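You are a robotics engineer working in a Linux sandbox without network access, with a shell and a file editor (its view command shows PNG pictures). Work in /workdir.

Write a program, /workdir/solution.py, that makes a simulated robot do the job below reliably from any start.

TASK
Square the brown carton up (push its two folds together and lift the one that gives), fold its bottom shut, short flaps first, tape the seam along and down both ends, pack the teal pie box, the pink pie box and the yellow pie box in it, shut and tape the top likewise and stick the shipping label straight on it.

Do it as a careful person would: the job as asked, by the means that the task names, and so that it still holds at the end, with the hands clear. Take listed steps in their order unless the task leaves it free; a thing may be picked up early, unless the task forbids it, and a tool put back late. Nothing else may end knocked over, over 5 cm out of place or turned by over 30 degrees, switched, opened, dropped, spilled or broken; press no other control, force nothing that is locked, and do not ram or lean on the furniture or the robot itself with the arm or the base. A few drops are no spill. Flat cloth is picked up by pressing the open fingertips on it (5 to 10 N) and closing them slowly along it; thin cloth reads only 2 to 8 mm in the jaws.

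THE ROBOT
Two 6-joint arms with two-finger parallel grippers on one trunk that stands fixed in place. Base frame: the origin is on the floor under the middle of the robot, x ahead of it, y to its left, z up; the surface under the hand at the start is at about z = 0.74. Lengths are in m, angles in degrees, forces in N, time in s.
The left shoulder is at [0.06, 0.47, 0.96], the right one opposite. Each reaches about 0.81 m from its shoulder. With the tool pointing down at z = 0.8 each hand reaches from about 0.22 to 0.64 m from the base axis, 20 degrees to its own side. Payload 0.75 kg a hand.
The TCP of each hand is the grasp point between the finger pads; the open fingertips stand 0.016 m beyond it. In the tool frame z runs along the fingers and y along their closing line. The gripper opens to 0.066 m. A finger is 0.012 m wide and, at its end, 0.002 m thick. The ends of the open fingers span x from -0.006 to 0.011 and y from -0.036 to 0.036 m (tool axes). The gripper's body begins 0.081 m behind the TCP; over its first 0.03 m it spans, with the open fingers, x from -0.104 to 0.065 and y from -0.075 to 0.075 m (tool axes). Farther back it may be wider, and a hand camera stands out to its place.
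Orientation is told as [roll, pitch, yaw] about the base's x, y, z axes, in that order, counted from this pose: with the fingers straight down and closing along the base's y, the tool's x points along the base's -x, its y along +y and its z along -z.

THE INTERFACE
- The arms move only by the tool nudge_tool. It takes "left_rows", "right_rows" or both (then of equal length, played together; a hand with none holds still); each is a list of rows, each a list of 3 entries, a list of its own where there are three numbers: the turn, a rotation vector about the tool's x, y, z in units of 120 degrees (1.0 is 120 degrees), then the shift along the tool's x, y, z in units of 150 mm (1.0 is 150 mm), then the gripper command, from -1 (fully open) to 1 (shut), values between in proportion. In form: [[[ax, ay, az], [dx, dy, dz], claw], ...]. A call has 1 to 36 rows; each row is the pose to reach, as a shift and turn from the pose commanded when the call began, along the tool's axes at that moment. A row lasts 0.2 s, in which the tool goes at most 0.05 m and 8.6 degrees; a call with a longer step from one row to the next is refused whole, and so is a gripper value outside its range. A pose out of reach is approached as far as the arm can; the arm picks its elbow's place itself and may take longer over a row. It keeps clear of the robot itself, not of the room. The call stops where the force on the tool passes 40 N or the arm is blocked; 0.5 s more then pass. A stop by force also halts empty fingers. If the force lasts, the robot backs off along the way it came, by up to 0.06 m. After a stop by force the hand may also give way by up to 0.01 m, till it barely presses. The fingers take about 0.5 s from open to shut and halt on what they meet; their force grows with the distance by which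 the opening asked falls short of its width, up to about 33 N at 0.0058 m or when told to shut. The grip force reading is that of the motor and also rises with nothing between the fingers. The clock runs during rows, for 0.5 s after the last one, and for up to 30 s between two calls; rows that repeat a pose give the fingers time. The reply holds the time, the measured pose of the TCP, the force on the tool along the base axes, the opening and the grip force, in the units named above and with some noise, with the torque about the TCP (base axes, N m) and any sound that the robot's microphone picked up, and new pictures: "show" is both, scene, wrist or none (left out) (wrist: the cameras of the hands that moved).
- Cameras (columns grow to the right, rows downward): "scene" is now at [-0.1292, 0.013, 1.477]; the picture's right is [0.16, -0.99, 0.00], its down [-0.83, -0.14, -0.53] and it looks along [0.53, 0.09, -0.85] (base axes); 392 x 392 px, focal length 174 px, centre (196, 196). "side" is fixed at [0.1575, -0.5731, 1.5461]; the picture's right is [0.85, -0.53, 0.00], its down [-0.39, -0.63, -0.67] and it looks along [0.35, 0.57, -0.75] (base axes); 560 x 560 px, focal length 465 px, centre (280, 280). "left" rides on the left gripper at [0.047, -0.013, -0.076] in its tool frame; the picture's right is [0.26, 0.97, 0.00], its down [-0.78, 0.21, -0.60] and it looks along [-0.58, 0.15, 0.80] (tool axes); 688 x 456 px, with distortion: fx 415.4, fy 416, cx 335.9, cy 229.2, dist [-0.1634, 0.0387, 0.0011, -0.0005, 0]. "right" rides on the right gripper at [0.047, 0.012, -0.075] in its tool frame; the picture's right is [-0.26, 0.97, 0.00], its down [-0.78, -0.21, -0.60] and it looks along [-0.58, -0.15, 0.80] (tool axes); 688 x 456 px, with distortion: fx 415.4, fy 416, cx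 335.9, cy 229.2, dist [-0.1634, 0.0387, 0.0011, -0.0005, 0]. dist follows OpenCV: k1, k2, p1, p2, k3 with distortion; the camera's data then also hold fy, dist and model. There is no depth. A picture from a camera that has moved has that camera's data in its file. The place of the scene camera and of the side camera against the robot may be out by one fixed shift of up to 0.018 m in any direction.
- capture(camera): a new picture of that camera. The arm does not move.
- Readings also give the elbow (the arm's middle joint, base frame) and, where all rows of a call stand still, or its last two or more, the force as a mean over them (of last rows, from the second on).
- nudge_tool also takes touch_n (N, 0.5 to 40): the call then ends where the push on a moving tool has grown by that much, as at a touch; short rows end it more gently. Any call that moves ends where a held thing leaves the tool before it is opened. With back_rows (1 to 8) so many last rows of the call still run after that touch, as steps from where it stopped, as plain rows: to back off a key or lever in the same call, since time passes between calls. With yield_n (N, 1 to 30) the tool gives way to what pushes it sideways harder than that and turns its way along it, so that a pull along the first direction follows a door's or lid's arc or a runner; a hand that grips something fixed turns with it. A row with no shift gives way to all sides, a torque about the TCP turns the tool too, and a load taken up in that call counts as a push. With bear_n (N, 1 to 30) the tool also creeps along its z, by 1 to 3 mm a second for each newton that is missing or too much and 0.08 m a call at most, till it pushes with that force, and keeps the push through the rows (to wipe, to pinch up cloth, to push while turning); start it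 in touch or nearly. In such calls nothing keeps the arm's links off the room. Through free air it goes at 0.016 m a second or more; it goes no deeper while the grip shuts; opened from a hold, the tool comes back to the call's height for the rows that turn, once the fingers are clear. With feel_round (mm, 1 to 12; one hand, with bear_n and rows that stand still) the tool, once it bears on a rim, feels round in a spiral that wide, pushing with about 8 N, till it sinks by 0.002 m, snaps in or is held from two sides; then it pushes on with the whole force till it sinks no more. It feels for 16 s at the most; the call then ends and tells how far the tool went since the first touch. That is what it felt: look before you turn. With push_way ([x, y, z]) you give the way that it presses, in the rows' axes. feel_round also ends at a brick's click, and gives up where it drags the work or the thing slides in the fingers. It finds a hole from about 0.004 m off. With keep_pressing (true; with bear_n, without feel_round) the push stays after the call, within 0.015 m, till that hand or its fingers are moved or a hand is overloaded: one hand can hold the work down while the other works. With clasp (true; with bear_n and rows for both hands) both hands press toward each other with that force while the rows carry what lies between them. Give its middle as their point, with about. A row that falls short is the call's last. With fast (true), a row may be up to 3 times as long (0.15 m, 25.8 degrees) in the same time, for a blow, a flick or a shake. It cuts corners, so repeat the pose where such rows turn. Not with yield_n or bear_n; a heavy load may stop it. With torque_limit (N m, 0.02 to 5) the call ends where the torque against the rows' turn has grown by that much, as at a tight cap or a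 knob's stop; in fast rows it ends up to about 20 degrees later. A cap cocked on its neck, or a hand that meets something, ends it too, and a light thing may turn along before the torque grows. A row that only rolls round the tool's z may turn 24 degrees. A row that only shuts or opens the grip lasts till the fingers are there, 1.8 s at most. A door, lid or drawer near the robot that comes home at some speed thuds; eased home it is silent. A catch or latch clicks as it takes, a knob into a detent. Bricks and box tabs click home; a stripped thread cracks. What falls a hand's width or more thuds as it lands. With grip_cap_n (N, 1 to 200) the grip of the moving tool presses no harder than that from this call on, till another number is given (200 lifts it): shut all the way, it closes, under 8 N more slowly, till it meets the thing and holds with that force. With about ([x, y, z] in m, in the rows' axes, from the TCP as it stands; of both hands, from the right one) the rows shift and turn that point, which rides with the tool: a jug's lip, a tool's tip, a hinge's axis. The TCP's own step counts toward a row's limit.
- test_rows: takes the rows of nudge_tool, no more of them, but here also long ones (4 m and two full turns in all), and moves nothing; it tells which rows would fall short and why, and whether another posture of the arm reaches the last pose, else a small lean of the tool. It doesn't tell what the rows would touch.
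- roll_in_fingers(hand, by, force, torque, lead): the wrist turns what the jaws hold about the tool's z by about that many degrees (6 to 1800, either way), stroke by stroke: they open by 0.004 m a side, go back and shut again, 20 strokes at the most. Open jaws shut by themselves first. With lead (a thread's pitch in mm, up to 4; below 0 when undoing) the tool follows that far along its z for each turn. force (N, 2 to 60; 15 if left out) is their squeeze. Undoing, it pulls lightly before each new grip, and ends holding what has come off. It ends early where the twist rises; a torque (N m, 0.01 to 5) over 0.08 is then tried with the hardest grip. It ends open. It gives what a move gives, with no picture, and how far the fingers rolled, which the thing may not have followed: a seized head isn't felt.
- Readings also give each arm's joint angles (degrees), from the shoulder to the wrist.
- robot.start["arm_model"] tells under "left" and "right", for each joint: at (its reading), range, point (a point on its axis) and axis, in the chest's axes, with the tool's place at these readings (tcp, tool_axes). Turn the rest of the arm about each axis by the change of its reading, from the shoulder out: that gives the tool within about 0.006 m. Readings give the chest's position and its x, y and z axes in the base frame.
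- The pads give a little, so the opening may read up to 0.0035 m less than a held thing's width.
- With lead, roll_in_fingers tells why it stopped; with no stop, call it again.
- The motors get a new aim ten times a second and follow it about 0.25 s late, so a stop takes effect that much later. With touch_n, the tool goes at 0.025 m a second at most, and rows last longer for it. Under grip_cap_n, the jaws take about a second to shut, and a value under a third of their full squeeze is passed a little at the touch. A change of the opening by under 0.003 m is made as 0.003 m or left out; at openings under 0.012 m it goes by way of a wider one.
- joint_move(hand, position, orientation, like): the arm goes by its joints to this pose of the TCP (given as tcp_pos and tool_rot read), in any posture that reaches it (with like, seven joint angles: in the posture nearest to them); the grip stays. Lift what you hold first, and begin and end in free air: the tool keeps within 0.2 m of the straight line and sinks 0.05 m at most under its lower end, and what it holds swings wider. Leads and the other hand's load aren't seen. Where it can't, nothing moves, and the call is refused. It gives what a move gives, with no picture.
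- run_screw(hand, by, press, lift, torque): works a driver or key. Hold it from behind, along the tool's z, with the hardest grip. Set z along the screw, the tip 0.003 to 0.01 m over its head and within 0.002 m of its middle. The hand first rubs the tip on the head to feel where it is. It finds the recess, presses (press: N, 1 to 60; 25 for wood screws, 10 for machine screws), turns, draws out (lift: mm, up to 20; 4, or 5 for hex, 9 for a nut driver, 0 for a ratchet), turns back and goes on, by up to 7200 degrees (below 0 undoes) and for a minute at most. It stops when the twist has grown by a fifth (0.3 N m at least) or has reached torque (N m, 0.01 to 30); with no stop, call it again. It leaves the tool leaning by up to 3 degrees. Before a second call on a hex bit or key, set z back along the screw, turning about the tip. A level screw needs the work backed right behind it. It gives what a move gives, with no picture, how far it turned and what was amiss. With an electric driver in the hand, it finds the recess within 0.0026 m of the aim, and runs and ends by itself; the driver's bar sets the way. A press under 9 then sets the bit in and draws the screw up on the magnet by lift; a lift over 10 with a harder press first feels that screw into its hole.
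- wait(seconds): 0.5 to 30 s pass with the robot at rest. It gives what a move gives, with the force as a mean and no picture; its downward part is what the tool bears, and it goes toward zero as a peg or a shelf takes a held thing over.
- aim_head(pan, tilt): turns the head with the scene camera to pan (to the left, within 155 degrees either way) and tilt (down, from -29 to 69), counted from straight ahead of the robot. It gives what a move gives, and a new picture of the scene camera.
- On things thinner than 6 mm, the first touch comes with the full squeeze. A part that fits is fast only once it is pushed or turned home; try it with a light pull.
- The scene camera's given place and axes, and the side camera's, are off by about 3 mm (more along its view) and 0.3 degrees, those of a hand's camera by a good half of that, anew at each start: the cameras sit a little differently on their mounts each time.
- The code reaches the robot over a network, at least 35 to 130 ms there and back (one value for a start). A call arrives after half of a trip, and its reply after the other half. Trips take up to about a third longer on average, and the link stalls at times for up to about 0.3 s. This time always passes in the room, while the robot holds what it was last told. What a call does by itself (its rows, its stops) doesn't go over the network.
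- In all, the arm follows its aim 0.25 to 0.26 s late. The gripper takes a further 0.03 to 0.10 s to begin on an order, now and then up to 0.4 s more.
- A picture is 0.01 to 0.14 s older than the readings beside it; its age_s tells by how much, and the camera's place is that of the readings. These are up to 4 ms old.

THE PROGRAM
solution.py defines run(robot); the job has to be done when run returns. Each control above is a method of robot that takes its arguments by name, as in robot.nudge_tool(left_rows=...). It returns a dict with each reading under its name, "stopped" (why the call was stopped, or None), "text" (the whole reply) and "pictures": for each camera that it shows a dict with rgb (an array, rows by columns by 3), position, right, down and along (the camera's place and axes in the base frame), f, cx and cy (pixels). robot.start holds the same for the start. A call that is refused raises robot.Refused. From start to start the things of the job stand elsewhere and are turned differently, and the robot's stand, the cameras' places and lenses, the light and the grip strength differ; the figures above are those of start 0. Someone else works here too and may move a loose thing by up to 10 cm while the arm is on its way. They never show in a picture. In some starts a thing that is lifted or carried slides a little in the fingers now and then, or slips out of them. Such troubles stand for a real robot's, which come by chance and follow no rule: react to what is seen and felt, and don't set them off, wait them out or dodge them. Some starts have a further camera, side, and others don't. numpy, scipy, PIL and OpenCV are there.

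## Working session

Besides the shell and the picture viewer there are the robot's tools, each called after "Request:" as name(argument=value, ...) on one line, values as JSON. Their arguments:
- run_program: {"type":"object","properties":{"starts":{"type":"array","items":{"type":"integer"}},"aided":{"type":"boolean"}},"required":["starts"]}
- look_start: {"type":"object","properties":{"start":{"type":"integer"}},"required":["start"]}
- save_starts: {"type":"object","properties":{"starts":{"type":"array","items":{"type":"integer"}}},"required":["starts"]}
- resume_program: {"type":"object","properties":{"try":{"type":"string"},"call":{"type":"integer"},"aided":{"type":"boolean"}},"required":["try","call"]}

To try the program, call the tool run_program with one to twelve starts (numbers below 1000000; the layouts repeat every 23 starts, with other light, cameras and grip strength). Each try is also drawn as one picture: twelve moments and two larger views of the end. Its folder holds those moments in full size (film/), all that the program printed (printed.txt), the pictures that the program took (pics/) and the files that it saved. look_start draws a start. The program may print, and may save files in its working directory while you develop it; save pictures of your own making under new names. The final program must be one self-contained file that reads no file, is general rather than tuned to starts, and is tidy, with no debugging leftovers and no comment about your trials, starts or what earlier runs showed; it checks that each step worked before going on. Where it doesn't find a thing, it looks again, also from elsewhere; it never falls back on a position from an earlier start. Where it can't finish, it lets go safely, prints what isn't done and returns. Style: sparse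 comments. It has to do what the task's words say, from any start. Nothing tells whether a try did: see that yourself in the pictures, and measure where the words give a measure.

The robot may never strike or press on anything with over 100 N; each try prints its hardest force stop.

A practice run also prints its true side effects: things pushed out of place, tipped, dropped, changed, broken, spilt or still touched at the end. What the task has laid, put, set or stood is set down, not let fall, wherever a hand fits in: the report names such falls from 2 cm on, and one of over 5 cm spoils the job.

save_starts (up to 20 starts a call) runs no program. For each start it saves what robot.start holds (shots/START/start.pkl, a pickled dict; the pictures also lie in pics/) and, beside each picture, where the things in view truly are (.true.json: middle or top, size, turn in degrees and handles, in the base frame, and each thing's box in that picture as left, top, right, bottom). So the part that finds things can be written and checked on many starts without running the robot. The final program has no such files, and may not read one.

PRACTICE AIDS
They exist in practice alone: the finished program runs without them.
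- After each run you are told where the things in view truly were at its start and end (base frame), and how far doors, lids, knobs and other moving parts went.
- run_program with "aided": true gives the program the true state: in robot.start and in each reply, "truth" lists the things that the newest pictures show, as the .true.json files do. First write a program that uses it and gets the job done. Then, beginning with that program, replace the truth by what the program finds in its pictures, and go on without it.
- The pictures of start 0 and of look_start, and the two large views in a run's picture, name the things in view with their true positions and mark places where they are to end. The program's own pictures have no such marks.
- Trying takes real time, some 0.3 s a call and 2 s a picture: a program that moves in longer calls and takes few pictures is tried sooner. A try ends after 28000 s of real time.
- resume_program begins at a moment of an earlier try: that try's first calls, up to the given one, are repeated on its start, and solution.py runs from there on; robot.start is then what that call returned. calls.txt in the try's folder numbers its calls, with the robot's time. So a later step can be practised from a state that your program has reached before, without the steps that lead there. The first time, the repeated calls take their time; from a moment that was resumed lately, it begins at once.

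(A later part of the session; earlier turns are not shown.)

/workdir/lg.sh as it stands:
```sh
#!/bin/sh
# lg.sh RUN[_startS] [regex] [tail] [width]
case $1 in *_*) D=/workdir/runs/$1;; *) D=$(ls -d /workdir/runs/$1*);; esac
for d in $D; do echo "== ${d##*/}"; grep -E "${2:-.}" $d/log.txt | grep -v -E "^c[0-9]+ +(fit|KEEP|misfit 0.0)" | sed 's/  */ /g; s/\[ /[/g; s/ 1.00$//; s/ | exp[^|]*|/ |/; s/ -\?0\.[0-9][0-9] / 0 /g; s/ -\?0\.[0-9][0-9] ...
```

Request:
run_program(starts=[2,6,14,18], aided=true)

```text
start 2: the program ran to its end; ended at 980 s after 633 calls; force stops 0; side effects: order chocolate is still touched; order chocolate was dropped, not set down; pie box was let fall 22 cm into its place; picture: runs/091_start2/film.png
truly, at the start (base frame, m): brown carton middle [0.515, -0.115, 0.742], turned -90.0 degrees; pie box middle [0.532, 0.221, 0.762], turned 88.0 degrees; brown carton inside top [0.47, -0.115, 0.818], turned -90.0 degrees; pie box middle [0.452, 0.223, 0.762], turned 88.0 degrees; pie box middle [0.372, 0.225, 0.762], turned 88.0 degrees; shipping label middle [0.67, 0.11, 0.815], turned -90.0 degrees; brown carton left bottom flap middle [0.43, -0.085, 0.748], turned to 0.0 degrees (shut 90.0, open 0.0); brown carton front bottom flap middle [0.426, -0.115, 0.742], turned to 0.0 degrees (shut 90.0, open 0.0); brown carton left wall middle [0.515, -0.085, 0.748], turned to 2.0 degrees (shut 90.0, open 0.0); brown carton back bottom flap middle [0.426, -0.265, 0.751], turned to 0.0 degrees (shut 90.0, open 0.0); brown carton left top flap middle [0.6, -0.085, 0.748], turned to 0.0 degrees (shut 90.0, open 0.0); brown carton back wall middle [0.515, -0.265, 0.751], turned to 178.0 degrees (shut 90.0, open 0.0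); brown carton front top flap middle [0.604, -0.115, 0.742], turned to 0.0 degrees (shut 90.0, open 0.0); order tray middle [0.452, 0.223, 0.745], turned -2.0 degrees; brown carton back top flap middle [0.604, -0.265, 0.751], turned to 0.0 degrees (shut 90.0, open 0.0); label feeder middle [0.696, 0.11, 0.777], turned -90.0 degrees
truly, at the end (base frame, m): brown carton middle [0.369, -0.149, 0.792], turned 178.0 degrees; pie box middle [0.418, 0.102, 0.772], turned 162.0 degrees; brown carton inside top [0.372, -0.073, 0.748], turned 178.0 degrees; pie box middle [0.452, 0.223, 0.762], turned 88.0 degrees; pie box middle [0.372, 0.225, 0.762], turned 89.0 degrees; shipping label middle [0.67, 0.11, 0.815], turned -90.0 degrees; brown carton back wall middle [0.367, 0.004, 0.792], turned to 92.6 degrees (shut 90.0, open 0.0); order tray middle [0.452, 0.223, 0.745], turned -2.0 degrees; brown carton back top flap middle [0.367, 0.003, 0.881], turned to 1.4 degrees (shut 90.0, open 0.0); brown carton back bottom flap middle [0.366, -0.034, 0.742], turned to 90.1 degrees (shut 90.0, open 0.0); brown carton left bottom flap middle [0.437, -0.076, 0.746], turned to 89.8 degrees (shut 90.0, open 0.0); brown carton left wall middle [0.475, -0.075, 0.792], turned to 87.4 degrees (shut 90.0, open 0.0); brown carton left top flap middle [0.475, -0.075, 0.877], turned to 1.1 degrees (shut 90.0, open 0.0); brown carton right bottom flap middle [0.3, -0.069, 0.746], turned to 89.8 degrees (shut 90.0, open 0.0); brown carton front bottom flap middle [0.371, -0.111, 0.742], turned to 90.1 degrees (shut 90.0, open 0.0); brown carton front top flap middle [0.369, -0.177, 0.87], turned to -45.6 degrees (shut 90.0, open 0.0)
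truly, parts that move: brown carton left bottom flap turns from 90 (shut) to 0 (open) degrees: 0 at the start, 0 to 124.1 on the way, 89.8 at the end; brown carton front bottom flap turns from 90 (shut) to 0 (open) degrees: 0 at the start, -0.7 to 90.3 on the way, 90.1 at the end; brown carton left wall turns from 90 (shut) to 0 (open) degrees: 2 at the start, 2 to 124.2 on the way, 87.4 at the end; brown carton back bottom flap turns from 90 (shut) to 0 (open) degrees: 0 at the start, -1.6 to 90.3 on the way, 90.1 at the end; brown carton left top flap turns from 90 (shut) to 0 (open) degrees: 0 at the start, 0 to 1.1 on the way, 1.1 at the end; brown carton back wall turns from 90 (shut) to 0 (open) degrees: 178 at the start, 55.8 to 178 on the way, 92.6 at the end; brown carton front top flap turns from 90 (shut) to 0 (open) degrees: 0 at the start, -50.3 to 3.6 on the way, -45.6 at the end; brown carton back top flap turns from 90 (shut) to 0 (open) degrees: 0 at the start, -2.1 to 10.6 on the way, 1.4 at the end
Trouble: dropped.
Trouble: a hand met something on its way.
Trouble: dropped.
Trouble: the fingers missed the teal pie box.
Trouble: the fingers missed the teal pie box.
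Trouble: the fingers missed the teal pie box.
Trouble: the fingers missed the teal pie box.
Trouble: the fingers missed the teal pie box.
Trouble: the teal pie box has been moved.
Trouble: the fingers missed the teal pie box.

start 6: the program ran to its end; ended at 1054 s after 731 calls; force stops 0; side effects: order chocolate broken; order chocolate is still touched; order velvet is still touched; order chocolate was dropped, not set down; order velvet was dropped, not set down; pie box was let fall 16 cm into its place; picture: runs/091_start6/film.png
truly, at the start (base frame, m): brown carton middle [0.451, -0.12, 0.742], turned -81.0 degrees; pie box middle [0.379, 0.225, 0.762], turned -95.0 degrees; brown carton inside top [0.407, -0.127, 0.818], turned -81.0 degrees; pie box middle [0.459, 0.218, 0.762], turned -95.0 degrees; pie box middle [0.538, 0.211, 0.762], turned -95.0 degrees; shipping label middle [0.663, 0.181, 0.815], turned -102.0 degrees; brown carton left bottom flap middle [0.363, -0.103, 0.748], turned to 0.0 degrees (shut 90.0, open 0.0); brown carton front bottom flap middle [0.364, -0.134, 0.742], turned to 0.0 degrees (shut 90.0, open 0.0); brown carton left wall middle [0.447, -0.09, 0.748], turned to 2.0 degrees (shut 90.0, open 0.0); brown carton left top flap middle [0.53, -0.077, 0.748], turned to 0.0 degrees (shut 90.0, open 0.0); brown carton back bottom flap middle [0.387, -0.282, 0.751], turned to 0.0 degrees (shut 90.0, open 0.0); brown carton front top flap middle [0.539, -0.106, 0.742], turned to 0.0 degrees (shut 90.0, open 0.0); brown carton back wall middle [0.475, -0.268, 0.751], turned to 178.0 degrees (shut 90.0, open 0.0); brown carton right bottom flap middle [0.396, -0.311, 0.744], turned to -0.0 degrees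 (shut 90.0, open 0.0); brown carton right wall middle [0.48, -0.298, 0.744], turned to 2.0 degrees (shut 90.0, open 0.0); brown carton back top flap middle [0.563, -0.254, 0.751], turned to 0.0 degrees (shut 90.0, open 0.0)
truly, at the end (base frame, m): brown carton middle [0.38, -0.126, 0.792], turned 180.0 degrees; pie box middle [0.346, -0.039, 0.768], turned 168.0 degrees; pie box middle [0.374, -0.097, 0.804], turned -6.0 degrees; pie box middle [0.524, 0.233, 0.762], turned -94.0 degrees; shipping label middle [0.663, 0.181, 0.815], turned -102.0 degrees; brown carton front bottom flap middle [0.38, -0.088, 0.742], turned to 90.0 degrees (shut 90.0, open 0.0); brown carton back bottom flap middle [0.373, -0.011, 0.742], turned to 90.0 degrees (shut 90.0, open 0.0); brown carton right bottom flap middle [0.308, -0.048, 0.745], turned to 89.7 degrees (shut 90.0, open 0.0); brown carton back wall middle [0.373, 0.028, 0.792], turned to 92.6 degrees (shut 90.0, open 0.0); brown carton left bottom flap middle [0.445, -0.051, 0.745], turned to 89.7 degrees (shut 90.0, open 0.0); brown carton right wall middle [0.27, -0.049, 0.792], turned to 87.4 degrees (shut 90.0, open 0.0); brown carton front top flap middle [0.38, -0.153, 0.87], turned to -45.4 degrees (shut 90.0, open 0.0); brown carton left wall middle [0.483, -0.049, 0.792], turned to 87.4 degrees (shut 90.0, open 0.0); brown carton back top flap middle [0.373, 0.028, 0.881], turned to -1.2 degrees (shut 90.0, open 0.0); brown carton right top flap middle [0.27, -0.049, 0.877], turned to 0.0 degrees (shut 90.0, open 0.0); brown carton left top flap middle [0.483, -0.049, 0.877], turned to 0.6 degrees (shut 90.0, open 0.0)
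truly, parts that move: brown carton left bottom flap turns from 90 (shut) to 0 (open) degrees: 0 at the start, 0 to 128.8 on the way, 89.7 at the end; brown carton front bottom flap turns from 90 (shut) to 0 (open) degrees: 0 at the start, -0.6 to 90.3 on the way, 90 at the end; brown carton left wall turns from 90 (shut) to 0 (open) degrees: 2 at the start, 2 to 125.9 on the way, 87.4 at the end; brown carton left top flap turns from 90 (shut) to 0 (open) degrees: 0 at the start, 0 to 0.6 on the way, 0.6 at the end; brown carton back bottom flap turns from 90 (shut) to 0 (open) degrees: 0 at the start, -1.6 to 90.3 on the way, 90 at the end; brown carton front top flap turns from 90 (shut) to 0 (open) degrees: 0 at the start, -50.4 to 3.3 on the way, -45.4 at the end; brown carton back wall turns from 90 (shut) to 0 (open) degrees: 178 at the start, 54.1 to 178 on the way, 92.6 at the end; brown carton right bottom flap turns from 90 (shut) to 0 (open) degrees: -0 at the start, -0 to 107.9 on the way, 89.7 at the end
Trouble: dropped.
Trouble: dropped.
Trouble: the pink pie box slipped out of the fingers.
Trouble: dropped.
Trouble: dropped.
Trouble: a hand met something on its way.
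Trouble: a hand met something on its way.
Trouble: a hand met something on its way.
Trouble: a hand met something on its way.
Trouble: a hand met something on its way.

start 14: the program ran to its end; ended at 1133 s after 773 calls; force stops 0; side effects: order pumpkin was dropped, not set down; order chocolate was dropped, not set down; pie box was let fall 19 cm into its place; pie box was let fall 15 cm into its place; picture: runs/091_start14/film.png
truly, at the start (base frame, m): brown carton middle [0.42, -0.09, 0.742], turned -118.0 degrees; pie box middle [0.486, 0.222, 0.762], turned 103.0 degrees; brown carton inside top [0.381, -0.069, 0.818], turned -118.0 degrees; pie box middle [0.408, 0.204, 0.762], turned 103.0 degrees; pie box middle [0.33, 0.186, 0.762], turned 103.0 degrees; shipping label middle [0.625, 0.117, 0.815], turned -68.0 degrees; brown carton left bottom flap middle [0.359, -0.024, 0.748], turned to 0.0 degrees (shut 90.0, open 0.0); brown carton front bottom flap middle [0.342, -0.049, 0.742], turned to 0.0 degrees (shut 90.0, open 0.0); brown carton left wall middle [0.434, -0.063, 0.748], turned to 2.0 degrees (shut 90.0, open 0.0); brown carton back bottom flap middle [0.272, -0.182, 0.751], turned to 0.0 degrees (shut 90.0, open 0.0); brown carton back wall middle [0.351, -0.223, 0.751], turned to 178.0 degrees (shut 90.0, open 0.0); order tray middle [0.408, 0.204, 0.745], turned 13.0 degrees; brown carton right bottom flap middle [0.262, -0.21, 0.744], turned to -0.0 degrees (shut 90.0, open 0.0); brown carton left top flap middle [0.51, -0.103, 0.748], turned to 0.0 degrees (shut 90.0, open 0.0); brown carton front top flap middle [0.499, -0.131, 0.742], turned to 0.0 degrees (shut 90.0, open 0.0); brown carton right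 wall middle [0.337, -0.25, 0.744], turned to 2.0 degrees (shut 90.0, open 0.0)
truly, at the end (base frame, m): brown carton middle [0.331, -0.12, 0.792], turned 179.0 degrees; pie box middle [0.325, -0.048, 0.761], turned 89.0 degrees; brown carton inside top [0.333, -0.044, 0.748], turned 179.0 degrees; pie box middle [0.276, -0.046, 0.765], turned 90.0 degrees; pie box middle [0.288, 0.11, 0.766], turned 81.0 degrees; shipping label middle [0.625, 0.117, 0.815], turned -68.0 degrees; brown carton back top flap middle [0.328, 0.033, 0.881], turned to 0.3 degrees (shut 90.0, open 0.0); brown carton right top flap middle [0.223, -0.042, 0.877], turned to -0.0 degrees (shut 90.0, open 0.0); brown carton left top flap middle [0.435, -0.045, 0.877], turned to 1.1 degrees (shut 90.0, open 0.0); brown carton front top flap middle [0.331, -0.148, 0.87], turned to -45.7 degrees (shut 90.0, open 0.0); brown carton back wall middle [0.328, 0.033, 0.792], turned to 92.6 degrees (shut 90.0, open 0.0); brown carton right wall middle [0.223, -0.042, 0.792], turned to 87.4 degrees (shut 90.0, open 0.0); brown carton left wall middle [0.436, -0.045, 0.792], turned to 87.4 degrees (shut 90.0, open 0.0); brown carton back bottom flap middle [0.327, -0.005, 0.742], turned to 90.0 degrees (shut 90.0, open 0.0); brown carton right bottom flap middle [0.261, -0.041, 0.745], turned to 89.7 degrees (shut 90.0, open 0.0); brown carton left bottom flap middle [0.398, -0.046, 0.745], turned to 89.7 degrees (shut 90.0, open 0.0)
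truly, parts that move: brown carton left bottom flap turns from 90 (shut) to 0 (open) degrees: 0 at the start, 0 to 123.2 on the way, 89.7 at the end; brown carton front bottom flap turns from 90 (shut) to 0 (open) degrees: 0 at the start, -1.5 to 90.3 on the way, 90 at the end; brown carton left wall turns from 90 (shut) to 0 (open) degrees: 2 at the start, 2 to 124.1 on the way, 87.4 at the end; brown carton back bottom flap turns from 90 (shut) to 0 (open) degrees: 0 at the start, -1.6 to 90.3 on the way, 90 at the end; brown carton back wall turns from 90 (shut) to 0 (open) degrees: 178 at the start, 55.9 to 178 on the way, 92.6 at the end; brown carton right bottom flap turns from 90 (shut) to 0 (open) degrees: -0 at the start, -0 to 107.4 on the way, 89.7 at the end; brown carton left top flap turns from 90 (shut) to 0 (open) degrees: 0 at the start, 0 to 1.2 on the way, 1.1 at the end; brown carton front top flap turns from 90 (shut) to 0 (open) degrees: 0 at the start, -50.5 to 2.3 on the way, -45.7 at the end
Trouble: the tape is not complete.
Trouble: dropped.
Trouble: dropped.
Trouble: dropped.
Trouble: the yellow pie box was not found.
Trouble: the yellow pie box was not found.
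Trouble: the yellow pie box was not found.
Trouble: the yellow pie box was not found.
Trouble: the yellow pie box was not found.
Trouble: the yellow pie box was not found.

start 18: the program ran to its end; ended at 236 s after 184 calls; force stops 0; side effects: order carton back bottom is still touched; picture: runs/091_start18/film.png
truly, at the start (base frame, m): brown carton middle [0.473, -0.077, 0.742], turned -68.0 degrees; pie box middle [0.437, 0.122, 0.762], turned 14.0 degrees; brown carton inside top [0.431, -0.094, 0.818], turned -68.0 degrees; pie box middle [0.418, 0.199, 0.762], turned 14.0 degrees; pie box middle [0.399, 0.277, 0.762], turned 14.0 degrees; shipping label middle [0.661, 0.119, 0.815], turned -85.0 degrees; order tray middle [0.418, 0.199, 0.745], turned -76.0 degrees; brown carton left bottom flap middle [0.383, -0.081, 0.748], turned to 0.0 degrees (shut 90.0, open 0.0); brown carton front bottom flap middle [0.39, -0.111, 0.742], turned to 0.0 degrees (shut 90.0, open 0.0); brown carton left wall middle [0.461, -0.049, 0.748], turned to 2.0 degrees (shut 90.0, open 0.0); brown carton back bottom flap middle [0.447, -0.249, 0.751], turned to 0.0 degrees (shut 90.0, open 0.0); brown carton left top flap middle [0.54, -0.017, 0.748], turned to 0.0 degrees (shut 90.0, open 0.0); brown carton right bottom flap middle [0.462, -0.276, 0.744], turned to -0.0 degrees (shut 90.0, open 0.0); brown carton back wall middle [0.529, -0.216, 0.751], turned to 178.0 degrees (shut 90.0, open 0.0); brown carton front top flap middle [0.555, -0.043, 0.742], turned to 0.0 degrees (shut 90.0, open 0.0); label feeder middle [0.687, 0.121, 0.777], turned -85.0 degrees
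truly, at the end (base frame, m): brown carton middle [0.333, -0.117, 0.865], turned 103.0 degrees; pie box middle [0.437, 0.123, 0.762], turned 13.0 degrees; pie box middle [0.418, 0.199, 0.762], turned 14.0 degrees; pie box middle [0.399, 0.277, 0.762], turned 14.0 degrees; shipping label middle [0.661, 0.119, 0.815], turned -85.0 degrees; brown carton front bottom flap middle [0.247, -0.136, 0.86], turned to -1.1 degrees (shut 90.0, open 0.0); brown carton right wall middle [0.302, 0.041, 0.832], turned to 50.7 degrees (shut 90.0, open 0.0); brown carton right bottom flap middle [0.219, 0.023, 0.826], turned to 0.6 degrees (shut 90.0, open 0.0); brown carton right top flap middle [0.385, 0.059, 0.838], turned to 0.4 degrees (shut 90.0, open 0.0); brown carton front top flap middle [0.42, -0.098, 0.871], turned to 0.9 degrees (shut 90.0, open 0.0); brown carton left bottom flap middle [0.265, -0.181, 0.79], turned to 1.0 degrees (shut 90.0, open 0.0); brown carton left wall middle [0.348, -0.163, 0.796], turned to 50.7 degrees (shut 90.0, open 0.0); brown carton left top flap middle [0.431, -0.145, 0.802], turned to 1.1 degrees (shut 90.0, open 0.0); brown carton back bottom flap middle [0.23, -0.024, 0.757], turned to 1.2 degrees (shut 90.0, open 0.0); brown carton back top flap middle [0.403, 0.013, 0.77], turned to 1.7 degrees (shut 90.0, open 0.0); order tray middle [0.418, 0.199, 0.745], turned -76.0 degrees
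truly, parts that move: brown carton left bottom flap turns from 90 (shut) to 0 (open) degrees: 0 at the start, -0.1 to 1 on the way, 1 at the end; brown carton front bottom flap turns from 90 (shut) to 0 (open) degrees: 0 at the start, -2.4 to 1.4 on the way, -1.1 at the end; brown carton left wall turns from 90 (shut) to 0 (open) degrees: 2 at the start, 2 to 123.5 on the way, 50.7 at the end; brown carton back bottom flap turns from 90 (shut) to 0 (open) degrees: 0 at the start, 0 to 1.2 on the way, 1.2 at the end; brown carton left top flap turns from 90 (shut) to 0 (open) degrees: 0 at the start, 0 to 7.6 on the way, 1.1 at the end; brown carton right bottom flap turns from 90 (shut) to 0 (open) degrees: -0 at the start, -0.7 to 2.3 on the way, 0.6 at the end; brown carton back wall turns from 90 (shut) to 0 (open) degrees: 178 at the start, 56.5 to 178 on the way, 129.3 at the end; brown carton front top flap turns from 90 (shut) to 0 (open) degrees: 0 at the start, 0 to 0.9 on the way, 0.9 at the end
Trouble: a hand met something on its way.
Trouble: the carton was not recognised.
Trouble: the carton was not recognised.
Trouble: the carton was not recognised.
Trouble: the carton was not recognised.
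Trouble: the carton was not recognised.
Trouble: the carton was not recognised.
Trouble: the carton was not recognised.
Trouble: the carton was not recognised.
Trouble: the carton was not recognised.
```

```bash
cd /workdir && cat final.sh b.sh && wc -l src/* && ls runs | tail -12 && ./lg.sh 091_start18 . 60 220
```

```text
#!/bin/sh
cd /workdir; python3 - <<'P'
import glob,re
s='\n\n\n'.join(open(f).read().strip('\n') for f in sorted(glob.glob('src/*.py')))+'\n'
s=re.sub(r'\n{4,}','\n\n\n',s); compile(s,'solution.py','exec'); open('solution.py','w').write(s); print(s.count('\n'),max(map(len,s.split('\n'))))
P
#!/bin/sh
# b.sh MAIN [dry starts...] : dev build
cd /workdir; m=$1; shift; cat src/*.py dev/hooks.py dev/m2.py $m > solution.py; python3 -m py_compile solution.py && [ -n "$1" ] && python3 dev/dry2.py "$@" 2>&1 | tail -60; true
   203 src/a_base.py
   277 src/b_motion.py
   310 src/c_vision.py
    89 src/d_carton.py
   112 src/e_things.py
   127 src/f_bot.py
   214 src/g_survey.py
   246 src/h_square.py
   231 src/i_fold.py
   339 src/j_tape.py
   228 src/k_pack.py
   103 src/l_label.py
    51 src/m_main.py
  2530 total
089_start37
089_start40
089_start42
089_start50
089_start53
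090_start17
090_start22
090_start4
091_start14
091_start18
091_start2
091_start6
== 091_start18
c6 find flat 473 -75 -68 m1.00 | err None
c51 find flat 473 -75 -68 m1.00 | err None
c51 FIT sslllllllrrrrrrr [0.4774 -0.0802 -68.7115 0.0046 -0.0017 -0.004 0.0035 0.0016] sd m0.95 n 2013 2.6s
c53 find gun 627 -659 -24 m0.64 | err 1 -2 -0.08
c55 find teal 442 118 13 m1.00 | err -2 -1 -0.39
c55 find pink 423 196 13 m0.98 | err -3 -1 -0.47
c55 find yellow 405 274 13 m1.00 | err -2 -1 -0.55
c57 find label 607 111 4 | err -4 2 -0.60
c62 touch {'l': -0.1, 'r': -0.6}
c72 look square_up s0.96 | got 491 -77 -88 2 | true 491 -74 -88 2
c81 touch {'l': 1.7, 'r': 1.7}
c109 look square_up s-1.28,0.49,0.07,0.12,0.48,0.54,0.48 | got 317 -70 -81 74 | true 338 -119 -258 51 -0.98
c115 TROUBLE turn_over a hand met something on its way [1566, 1364]
c126 look turn_over s0.22,0.04,-0.17,0.26,0.27,0.04,0.09 | got 317 -70 -81 74 | true 338 -119 -258 51 -0.98
c126 TROUBLE turn_over the carton was not recognised [2700, 2619, 1316]
c133 look turn_over s0.22,0.21,-0.25,0.26,0.28,0.18,0.08 | got 317 -70 -81 74 | true 338 -119 -258 51 -0.98
c133 TROUBLE turn_over the carton was not recognised [2700, 2619, 1316]
c140 look turn_over s0.22,0.04,-0.27,0.26,0.27,0.16,-0.15 | got 317 -70 -81 74 | true 338 -119 -258 51 -0.98
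c140 TROUBLE turn_over the carton was not recognised [2700, 2619, 1316]
c147 look turn_over s0.22,0.24,-0.09,0.25,0.28,0.25,-0.16 | got 317 -70 -81 74 | true 338 -119 -258 51 -0.98
c147 TROUBLE turn_over the carton was not recognised [2700, 2619, 1316]
c154 look turn_over s0.21,0.04,-0.24,0.26,0.27,0.04,0.08 | got 317 -70 -81 74 | true 338 -119 -258 51 -0.98
c154 TROUBLE turn_over the carton was not recognised [2700, 2619, 1316]
c161 look turn_over s0.22,0.24,-0.27,0.25,0.28,0.20,0.08 | got 317 -70 -81 74 | true 338 -119 -258 51 -0.98
c161 TROUBLE turn_over the carton was not recognised [2700, 2619, 1316]
c168 look turn_over s0.23,0.27,-0.11,0.26,0.30,0.28,0.09 | got 317 -70 -81 74 | true 338 -119 -258 51 -0.98
c168 TROUBLE turn_over the carton was not recognised [2700, 2619, 1316]
c175 look turn_over s0.22,0.05,-0.25,0.25,0.28,0.26,0.08 | got 317 -70 -81 74 | true 338 -119 -258 51 -0.98
c175 TROUBLE turn_over the carton was not recognised [2700, 2619, 1316]
c182 look turn_over s0.22,0.22,-0.26,0.26,0.29,0.11,0.09 | got 317 -70 -81 74 | true 338 -119 -258 51 -0.98
c182 TROUBLE turn_over the carton was not recognised [2700, 2619, 1316]
```

```bash
cd /workdir && cat src/h_square.py && ls runs/091_start18 runs/091_start18/film && sed -n 55,125p runs/091_start18/moves.txt | cut -c1-230
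```

```text
# ---------------------------------------------------------------- holding the carton by a flap

def flap_pinch(carton, side, angle=None, along=0.0, lean=0, flip=-1, F=ZERO):
    """The jaws round a long flap of the standing carton: side is 1 for the far one and -1 for the near one."""
    if angle is None:
        angle = carton.flaps[FAR if side > 0 else NEAR]
    edge, normal = flap_axes(carton.far * side, angle)
    hinge = carton.at(along - side * SHORT / 2 * cos(carton.corner), side * SHORT / 2 * sin(carton.corner))
    R = frame(-edge * cos(lean) - carton.a * sin(lean), flip * side * normal)
    return Aim(hinge + edge * 0.055 + normal * BOARD / 2, R, 0, F)


def hinge_pinch(x, y, z, yaw, turn):
    """The jaws round a flap whose hinge has its middle at (x, y, z); the flap is level at turn 0 and upright at 90."""
    a = heading(yaw)
    inward = about(a, turn) @ heading(yaw - 90)
    return Aim(np.array([x, y, z]) - inward * 0.056, frame(inward * cos(16) + a * sin(16), np.cross(a, inward)), 0)


def upper_hinge(lying):
    middle = lying.centre - lying.away * HEIGHT / 2 + Z * (SHORT * sin(lying.corner) + BOARD) / 2
    return (*middle, lying.yaw + 180, 0)


def pinch(bot, name, aim, then=(), check=True):
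    ready = aim.pushing().opened(0.04)
    bot.travel(name, ready.back(0.06).up(0.03), [aim, *then])
    if check:
        still_there(bot)
    bot.go(**{name: ready.back(0.056)})
    bot.go(step=0.015, **{name: ready})
    bot.settle(name)
    bot.grip(name, 0, 3, grip_cap_n=200)
    need(0.001 < bot.hands[name].width < 0.006, 'the fingers missed the flap')


def let_go(bot, name):
    hand = bot.hands[name]
    bot.go(hold=1, **{name: hand.aim.pushing().opened(0.025)})
    bot.go(**{name: hand.aim.back(0.06)})


def slide(bot, goal, grasp=partial(flap_pinch, side=-1), via=()):
    """Drags the carton to the goal (x, y, yaw); grasp(carton) is the right hand's aim."""
    carton = bot.carton
    path = sweep_of(lambda *place: grasp(carton.like(*place)), [carton.values[:3], *via, goal], 0.012, 4)
    pinch(bot, 'right', grasp(carton), path)
    bot.follow(right=path)
    bot.settle('right', within=0.002, limit=0.03)
    bot.carton = carton.like(*goal)
    let_go(bot, 'right')
    look(bot, *HANDS)


def near_to(carton, goal, within):
    return (abs(np.subtract(carton.values[:3], goal)) < within).all()


# ---------------------------------------------------------------- squaring up

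def flat_place(bot):
    """Where both hands can work on the flat carton; it is turned and shifted as far as the feeder makes it."""
    for y in np.arange(-0.075, -0.12, -0.002):
        turn = np.interp(y, (-0.081, -0.075), (9, 0))
        place = np.array([max(0.486 - 0.001 * turn, bot.edge + 0.152), y, -90 - turn])
        if clearance((np.concatenate(FLAT.shape(place)), 0), bot.things['feeder']) > 0.005:
            break
    return place


def drag_flat(bot):
    """Slides the flat carton into place under the fingertips."""
    goal = flat_place(bot)

    def finger(hand, along, lean, *place):
        spot = Lying(*place, 2).at(0, along, np.interp(along, (0, SHORT), (0.008, 0.013)))
        return tip(spot, leaning(lean, bearing(spot - hand.arm.shoulder), True), 0, -2.5 * Z)

    for _ in range(4):
        start = np.array(bot.carton.values[:3])
        if near_to(bot.carton, goal + [0, 0.003, 0], (0.008, 0.009, 4)):
            return
        leans = [lean for lean in range(10, 50, 4)
                 if all(bot.left.reaches(finger(bot.left, 0.03, lean, *place).up(0.02), 0.2) for place in (start, goal))]
        if leans:
            spots = {'left': (bot.left, 0.03, leans[0]), 'right': (bot.right, 0.27, 15 if start[0] > 0.44 else 2)}
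        else:
            spots = {'right': (bot.right, 0.18, 25 if start[0] > 0.44 else 10)}
        end = goal if leans else np.r_[goal[:2], start[2]]

        def fingers(*place):
            return tuple(finger(*spot, *place) for spot in spots.values())

        aims = dict(zip(spots, fingers(*start)))
        for name, aim in aims.items():
            bot.travel(name, aim.pushing().up(0.05 + SHORT * sin(bot.carton.corner)).back(0.02))
        still_there(bot)
        bot.go(**{name: aim.pushing().up(0.015) for name, aim in aims.items()})
        offsets = bot.touch(**aims)
        paths = zip(*sweep_of(fingers, [start, end], 0.008))
        bot.follow(**{name: [aim.moved(offset) for aim in path] for name, offset, path in zip(spots, offsets, paths)})
        bot.settle(*spots, within=0.003, limit=0.04)
        bot.carton = Lying(*end, 2)
        bot.withdraw(0.05, **{name: 0.015 * Z for name in spots})
        look(bot, *HANDS)
    raise Trouble('the flat carton could not be slid into place')


def lift_fold(bot):
    """Holds the lower layer by the strip that sticks out from under the upper one, and lifts the right fold."""
    flat = bot.carton

    def holder(away, height, F=ZERO):
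        return tip(flat.at(away, min(0.112, flat.y + 0.19), height + 0.0015), flat.axes @ leaning(48, -5, flip=-1), 0, F)

    def beside(away, along, height, F=ZERO):
        return tip(flat.at(away, along, height + 0.0015), flat.axes @ leaning(45, 90), 0.06, F, y=-0.03)

    def off_gun(away):
        hand = bot.right.balls(bot.right.posture(beside(away, 0.38, 0)))
        return min(0.012, clearance(hand, bot.things['gun']), clearance((flat.at(away, 0.39, 0), 0), tray_blocks(bot.gun)))

    lifter = partial(beside, max((-0.065, -0.045, -0.025, -0.085), key=off_gun))

    def arc(angle):
        radius = np.interp(angle, (0, 30), (0.139, 0.13))
        return lifter(LONG + radius * cos(angle) + BOARD * sin(angle), radius * sin(angle) + BOARD * (1 - cos(angle)))

    def holding():
        return 0.0015 < bot.left.tip[2] - TABLE - 0.0015 - left[2] < 0.0062

    bot.travel('left', holder(-0.138, 0.07).back(0.03))
    bot.travel('right', lifter(0.38, 0.06).back(0.03))
    still_there(bot)
    bot.go(left=holder(-0.138, 0.02), right=lifter(0.38, 0.02))
    left, right = bot.touch(left=holder(-0.138, 0, -3 * Z), right=lifter(0.38, 0, -3 * Z))
    bot.go(step=0.005, hold=1, left=holder(-0.136, 0.0062).moved(left), right=lifter(0.38, 0.001).moved(right))
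    for away in (-0.13, -0.124, -0.118):
        bot.settle('left', within=0.001, tries=2)
        bot.go(step=0.002, hold=1, left=holder(away, 0.0062).moved(left))
    bot.go(step=0.002, hold=1, left=holder(-0.118, 0.003, flat.away - 8 * Z).moved(left))
    need(holding(), 'the fingers missed the lower layer')
    bot.go(step=0.004, hold=1, right=lifter(0.348, 0.001).moved(right))
    for angles in ((1, 15), (15, 40), (40, 127), (127, 50)):
        bot.follow(right=[aim.moved(right) for aim in sweep_of(arc, [(angle,) for angle in angles], 0.012)])
        need(holding(), 'the lower layer slipped away')
    bot.carton = flat.like(*flat.values[:3], 56)
    bot.go(left=bot.left.aim.pushing())
    bot.go(hold=2, left=bot.left.aim.up(0.005).opened(0.012))
    bot.withdraw(left=0.004 * Z - 0.026 * flat.away, right=0.05 * flat.along)
    look(bot, *HANDS)
    need(bot.carton.corner >= 45, 'the carton did not open')


def left_fold(carton, corner, along=0.0, lean=45):
    """The open fingers low on the left wall."""
    spot = carton.at(-0.016, 0.014 * cos(corner) / sin(corner) - 0.004 + along, 0.017)
    return tip(spot, carton.axes @ leaning(lean, -90, True), 0.06, x=-0.004)


def right_fold(carton, corner, down=0.0, push=0.0):
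    """The fingers astride the upper right fold; they open with it, so that they don't wedge."""
    half = min(0.033, 0.041 * sin(corner / 2) + BOARD * cos(corner / 2))
    depth = (half * cos(corner / 2) - BOARD) / sin(corner / 2)
    R = carton.axes @ leaning(90 - corner / 2, 90)
    fold = carton.at(0, LONG + SHORT * cos(corner), BOARD + SHORT * sin(corner))
    return tip(fold + R[:, 2] * depth, R, min(0.066, 2 * half + 0.005), push * R[:, 2] - down * Z)


def push_folds(bot):
    """Pushes the two folds together, then bends the creases on until the carton stays square."""
    carton, yaw = bot.carton, max(bot.carton.yaw, -91)
    shift = max(0, carton.at(0, 0, 0)[1] + 0.05)
    here, there = (carton.like(*(carton.at(0, by, 0) + heading(yaw) * LONG / 2)[:2], yaw) for by in (0, shift))
    start = left_fold(here, carton.corner, -0.018, 25 if shift > 0.03 else 45)
    bot.travel('left', start.up(0.09))
    still_there(bot)
    bot.go(step=0.02, left=start)
    bot.go(step=0.012, turn=3, hold=1, left=left_fold(there, carton.corner))
    bot.carton = there
    look(bot, 'right')
    carton = bot.carton
    need(carton.corner > 38, 'the carton sank back')
    start = right_fold(carton, carton.corner)
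    bot.travel('right', start.back(0.06).up(0.02).opened(0.066))
    bot.go(right=start.back(0.04).opened(0.066))
    bot.go(step=0.01, right=start.opened(0.066), left=left_fold(carton, carton.corner))
    bot.go(hold=1, right=start)
    corners = np.linspace(min(carton.corner, 85), 92, 12)
    bot.follow(left=[left_fold(carton, corner) for corner in corners],
               right=[right_fold(carton, corner, push=1.5) for corner in corners])
    bot.go(right=right_fold(carton, 92, 4))
    bot.withdraw(0.03, left=0.03 * Z - 0.04 * carton.along)
    bot.go(left=bot.left.aim.moved(0.1 * Z - 0.12 * carton.along - 0.08 * carton.away))
    over = [right_fold(carton, corner, np.interp(corner, (92, 130), (4, 1.5))) for corner in np.linspace(92, 142, 12)]
    back = [right_fold(carton, corner, np.interp(corner, (92, 130), (0, 1))) for corner in np.linspace(142, 88, 12)]
    bot.follow(right=over + back)
    bot.carton = carton.like(*carton.values[:3], 76)
    bot.withdraw(0.03, right=0.04 * Z + 0.04 * carton.along)
    look(bot, *HANDS)
    need(bot.carton.corner >= 68, 'the carton did not stay square')


def square_up(bot):
    if isinstance(bot.carton, Standing):
        return
    if bot.carton.corner < 45:
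        drag_flat(bot)
        lift_fold(bot)
    if bot.carton.corner < 68:
        if not near_to(bot.carton, flat_place(bot) - [0, 0.035, 0], (0.02, 0.06, 8)):
            slide(bot, flat_place(bot), lambda lying: hinge_pinch(*upper_hinge(lying)))
        push_folds(bot)


def upturned(bot):
    return max(0.405, bot.edge + 0.095), -0.125, 90


def turn_over(bot):
    """Takes the carton by a bottom flap and stands it on its top flaps."""
    if isinstance(bot.carton, Standing):
        return
    lying = bot.carton
    standing = Standing(*upturned(bot), lying.corner, 0, 0, 0, 0, inverted=True)
    start, end, yaw = np.array(upper_hinge(lying)[:3]), standing.at(0, (SHORT + BOARD) / 2), lying.yaw + 180
    keys = [(*start, yaw, 0), (*start + 0.02 * Z, yaw, 0)]
    for turn in range(15, 91, 15):
        x, y, _ = start + (end - start) * (turn / 90) ** 2
        keys.append((x, y, TABLE + 0.017 + 0.156 * cos(turn) + 0.177 * sin(turn), yaw + (90 - yaw) * turn / 90, turn))
    path = sweep_of(hinge_pinch, keys)
    landing = sweep_of(hinge_pinch, [keys[-1], (*end + 0.01 * Z, 90, 92), (*end, 90, 90)], 0.005)
    bot.travel('left', AWAY['left'])
    pinch(bot, 'right', hinge_pinch(*keys[0]), path)
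    bot.right.carry(0.8)
    try:
        bot.follow(right=path)
        bot.carton = standing
        bot.follow(right=landing)
    finally:
        bot.right.carry()
    let_go(bot, 'right')
    look(bot, *HANDS, also=[lying])
    need(isinstance(bot.carton, Standing), 'the carton did not stand up')


runs/091_start18:
calibrate.state
calls.txt
film
film.png
find_things.state
log.txt
moves.txt
pics
printed.txt
solution.py
square_up.state
v

runs/091_start18/film:
00_0s.png
01_27s.png
02_52s.png
03_86s.png
04_115s.png
05_139s.png
06_185s.png
07_204s.png
08_216s.png
09_227s.png
10_231s.png
11_236s.png
123 [1112, 447] l [0.2739, 0.0719, 1.1033] F[-5.0, 7.9, -6.3] w0.0659 q62,19,55,-0,103,-27
129 [1112, 447] l [0.2739, 0.0719, 1.1033] F[-3.7, 8.6, -5.1] w0.0659 q62,19,55,-0,103,-27
130 [1112, 447] r [0.2768, -0.2442, 1.1068] F[4.6, 4.8, 4.1] w0.0659 q45,-11,93,2,94,-44
136 [1112, 447] l [0.2739, 0.0719, 1.1033] F[-4.0, 8.3, -5.3] w0.0659 q62,19,55,-0,103,-27
137 [1112, 447] r [0.2768, -0.2442, 1.1067] F[5.7, 4.9, 3.9] w0.0659 q45,-11,93,2,94,-44
143 [1112, 447] l [0.2739, 0.0719, 1.1033] F[-4.1, 7.1, -5.1] w0.0659 q62,19,55,-0,103,-27
144 [1112, 447] r [0.2768, -0.2442, 1.1067] F[4.0, 5.9, 4.4] w0.0659 q45,-11,93,2,94,-44
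150 [1112, 447] l [0.2739, 0.0719, 1.1033] F[-4.3, 7.5, -5.5] w0.0659 q62,19,55,-0,103,-27
151 [1112, 447] r [0.2768, -0.2442, 1.1067] F[4.7, 5.0, 3.6] w0.0659 q45,-11,93,2,94,-44
157 [1112, 447] l [0.2739, 0.0719, 1.1033] F[-4.1, 7.4, -5.2] w0.0659 q62,19,55,-0,103,-27
158 [1112, 447] r [0.2768, -0.2442, 1.1067] F[4.2, 5.3, 3.7] w0.0659 q45,-11,93,2,94,-44
164 [1112, 447] l [0.2739, 0.0719, 1.1033] F[-2.9, 7.5, -5.5] w0.0659 q62,19,55,-0,103,-27
165 [1112, 447] r [0.2768, -0.2442, 1.1067] F[4.4, 5.5, 3.7] w0.0659 q45,-11,93,2,94,-44
171 [1112, 447] l [0.2739, 0.0719, 1.1033] F[-2.7, 7.5, -4.7] w0.0659 q62,19,55,-0,103,-27
172 [1112, 447] r [0.2768, -0.2442, 1.1067] F[5.7, 4.5, 4.4] w0.0659 q45,-11,93,2,94,-44
178 [1112, 447] l [0.2739, 0.0719, 1.1033] F[-4.2, 7.2, -4.8] w0.0659 q62,19,55,-0,103,-27
179 [1112, 447] r [0.2768, -0.2442, 1.1067] F[4.8, 5.2, 4.1] w0.0659 q45,-11,93,2,94,-44
```

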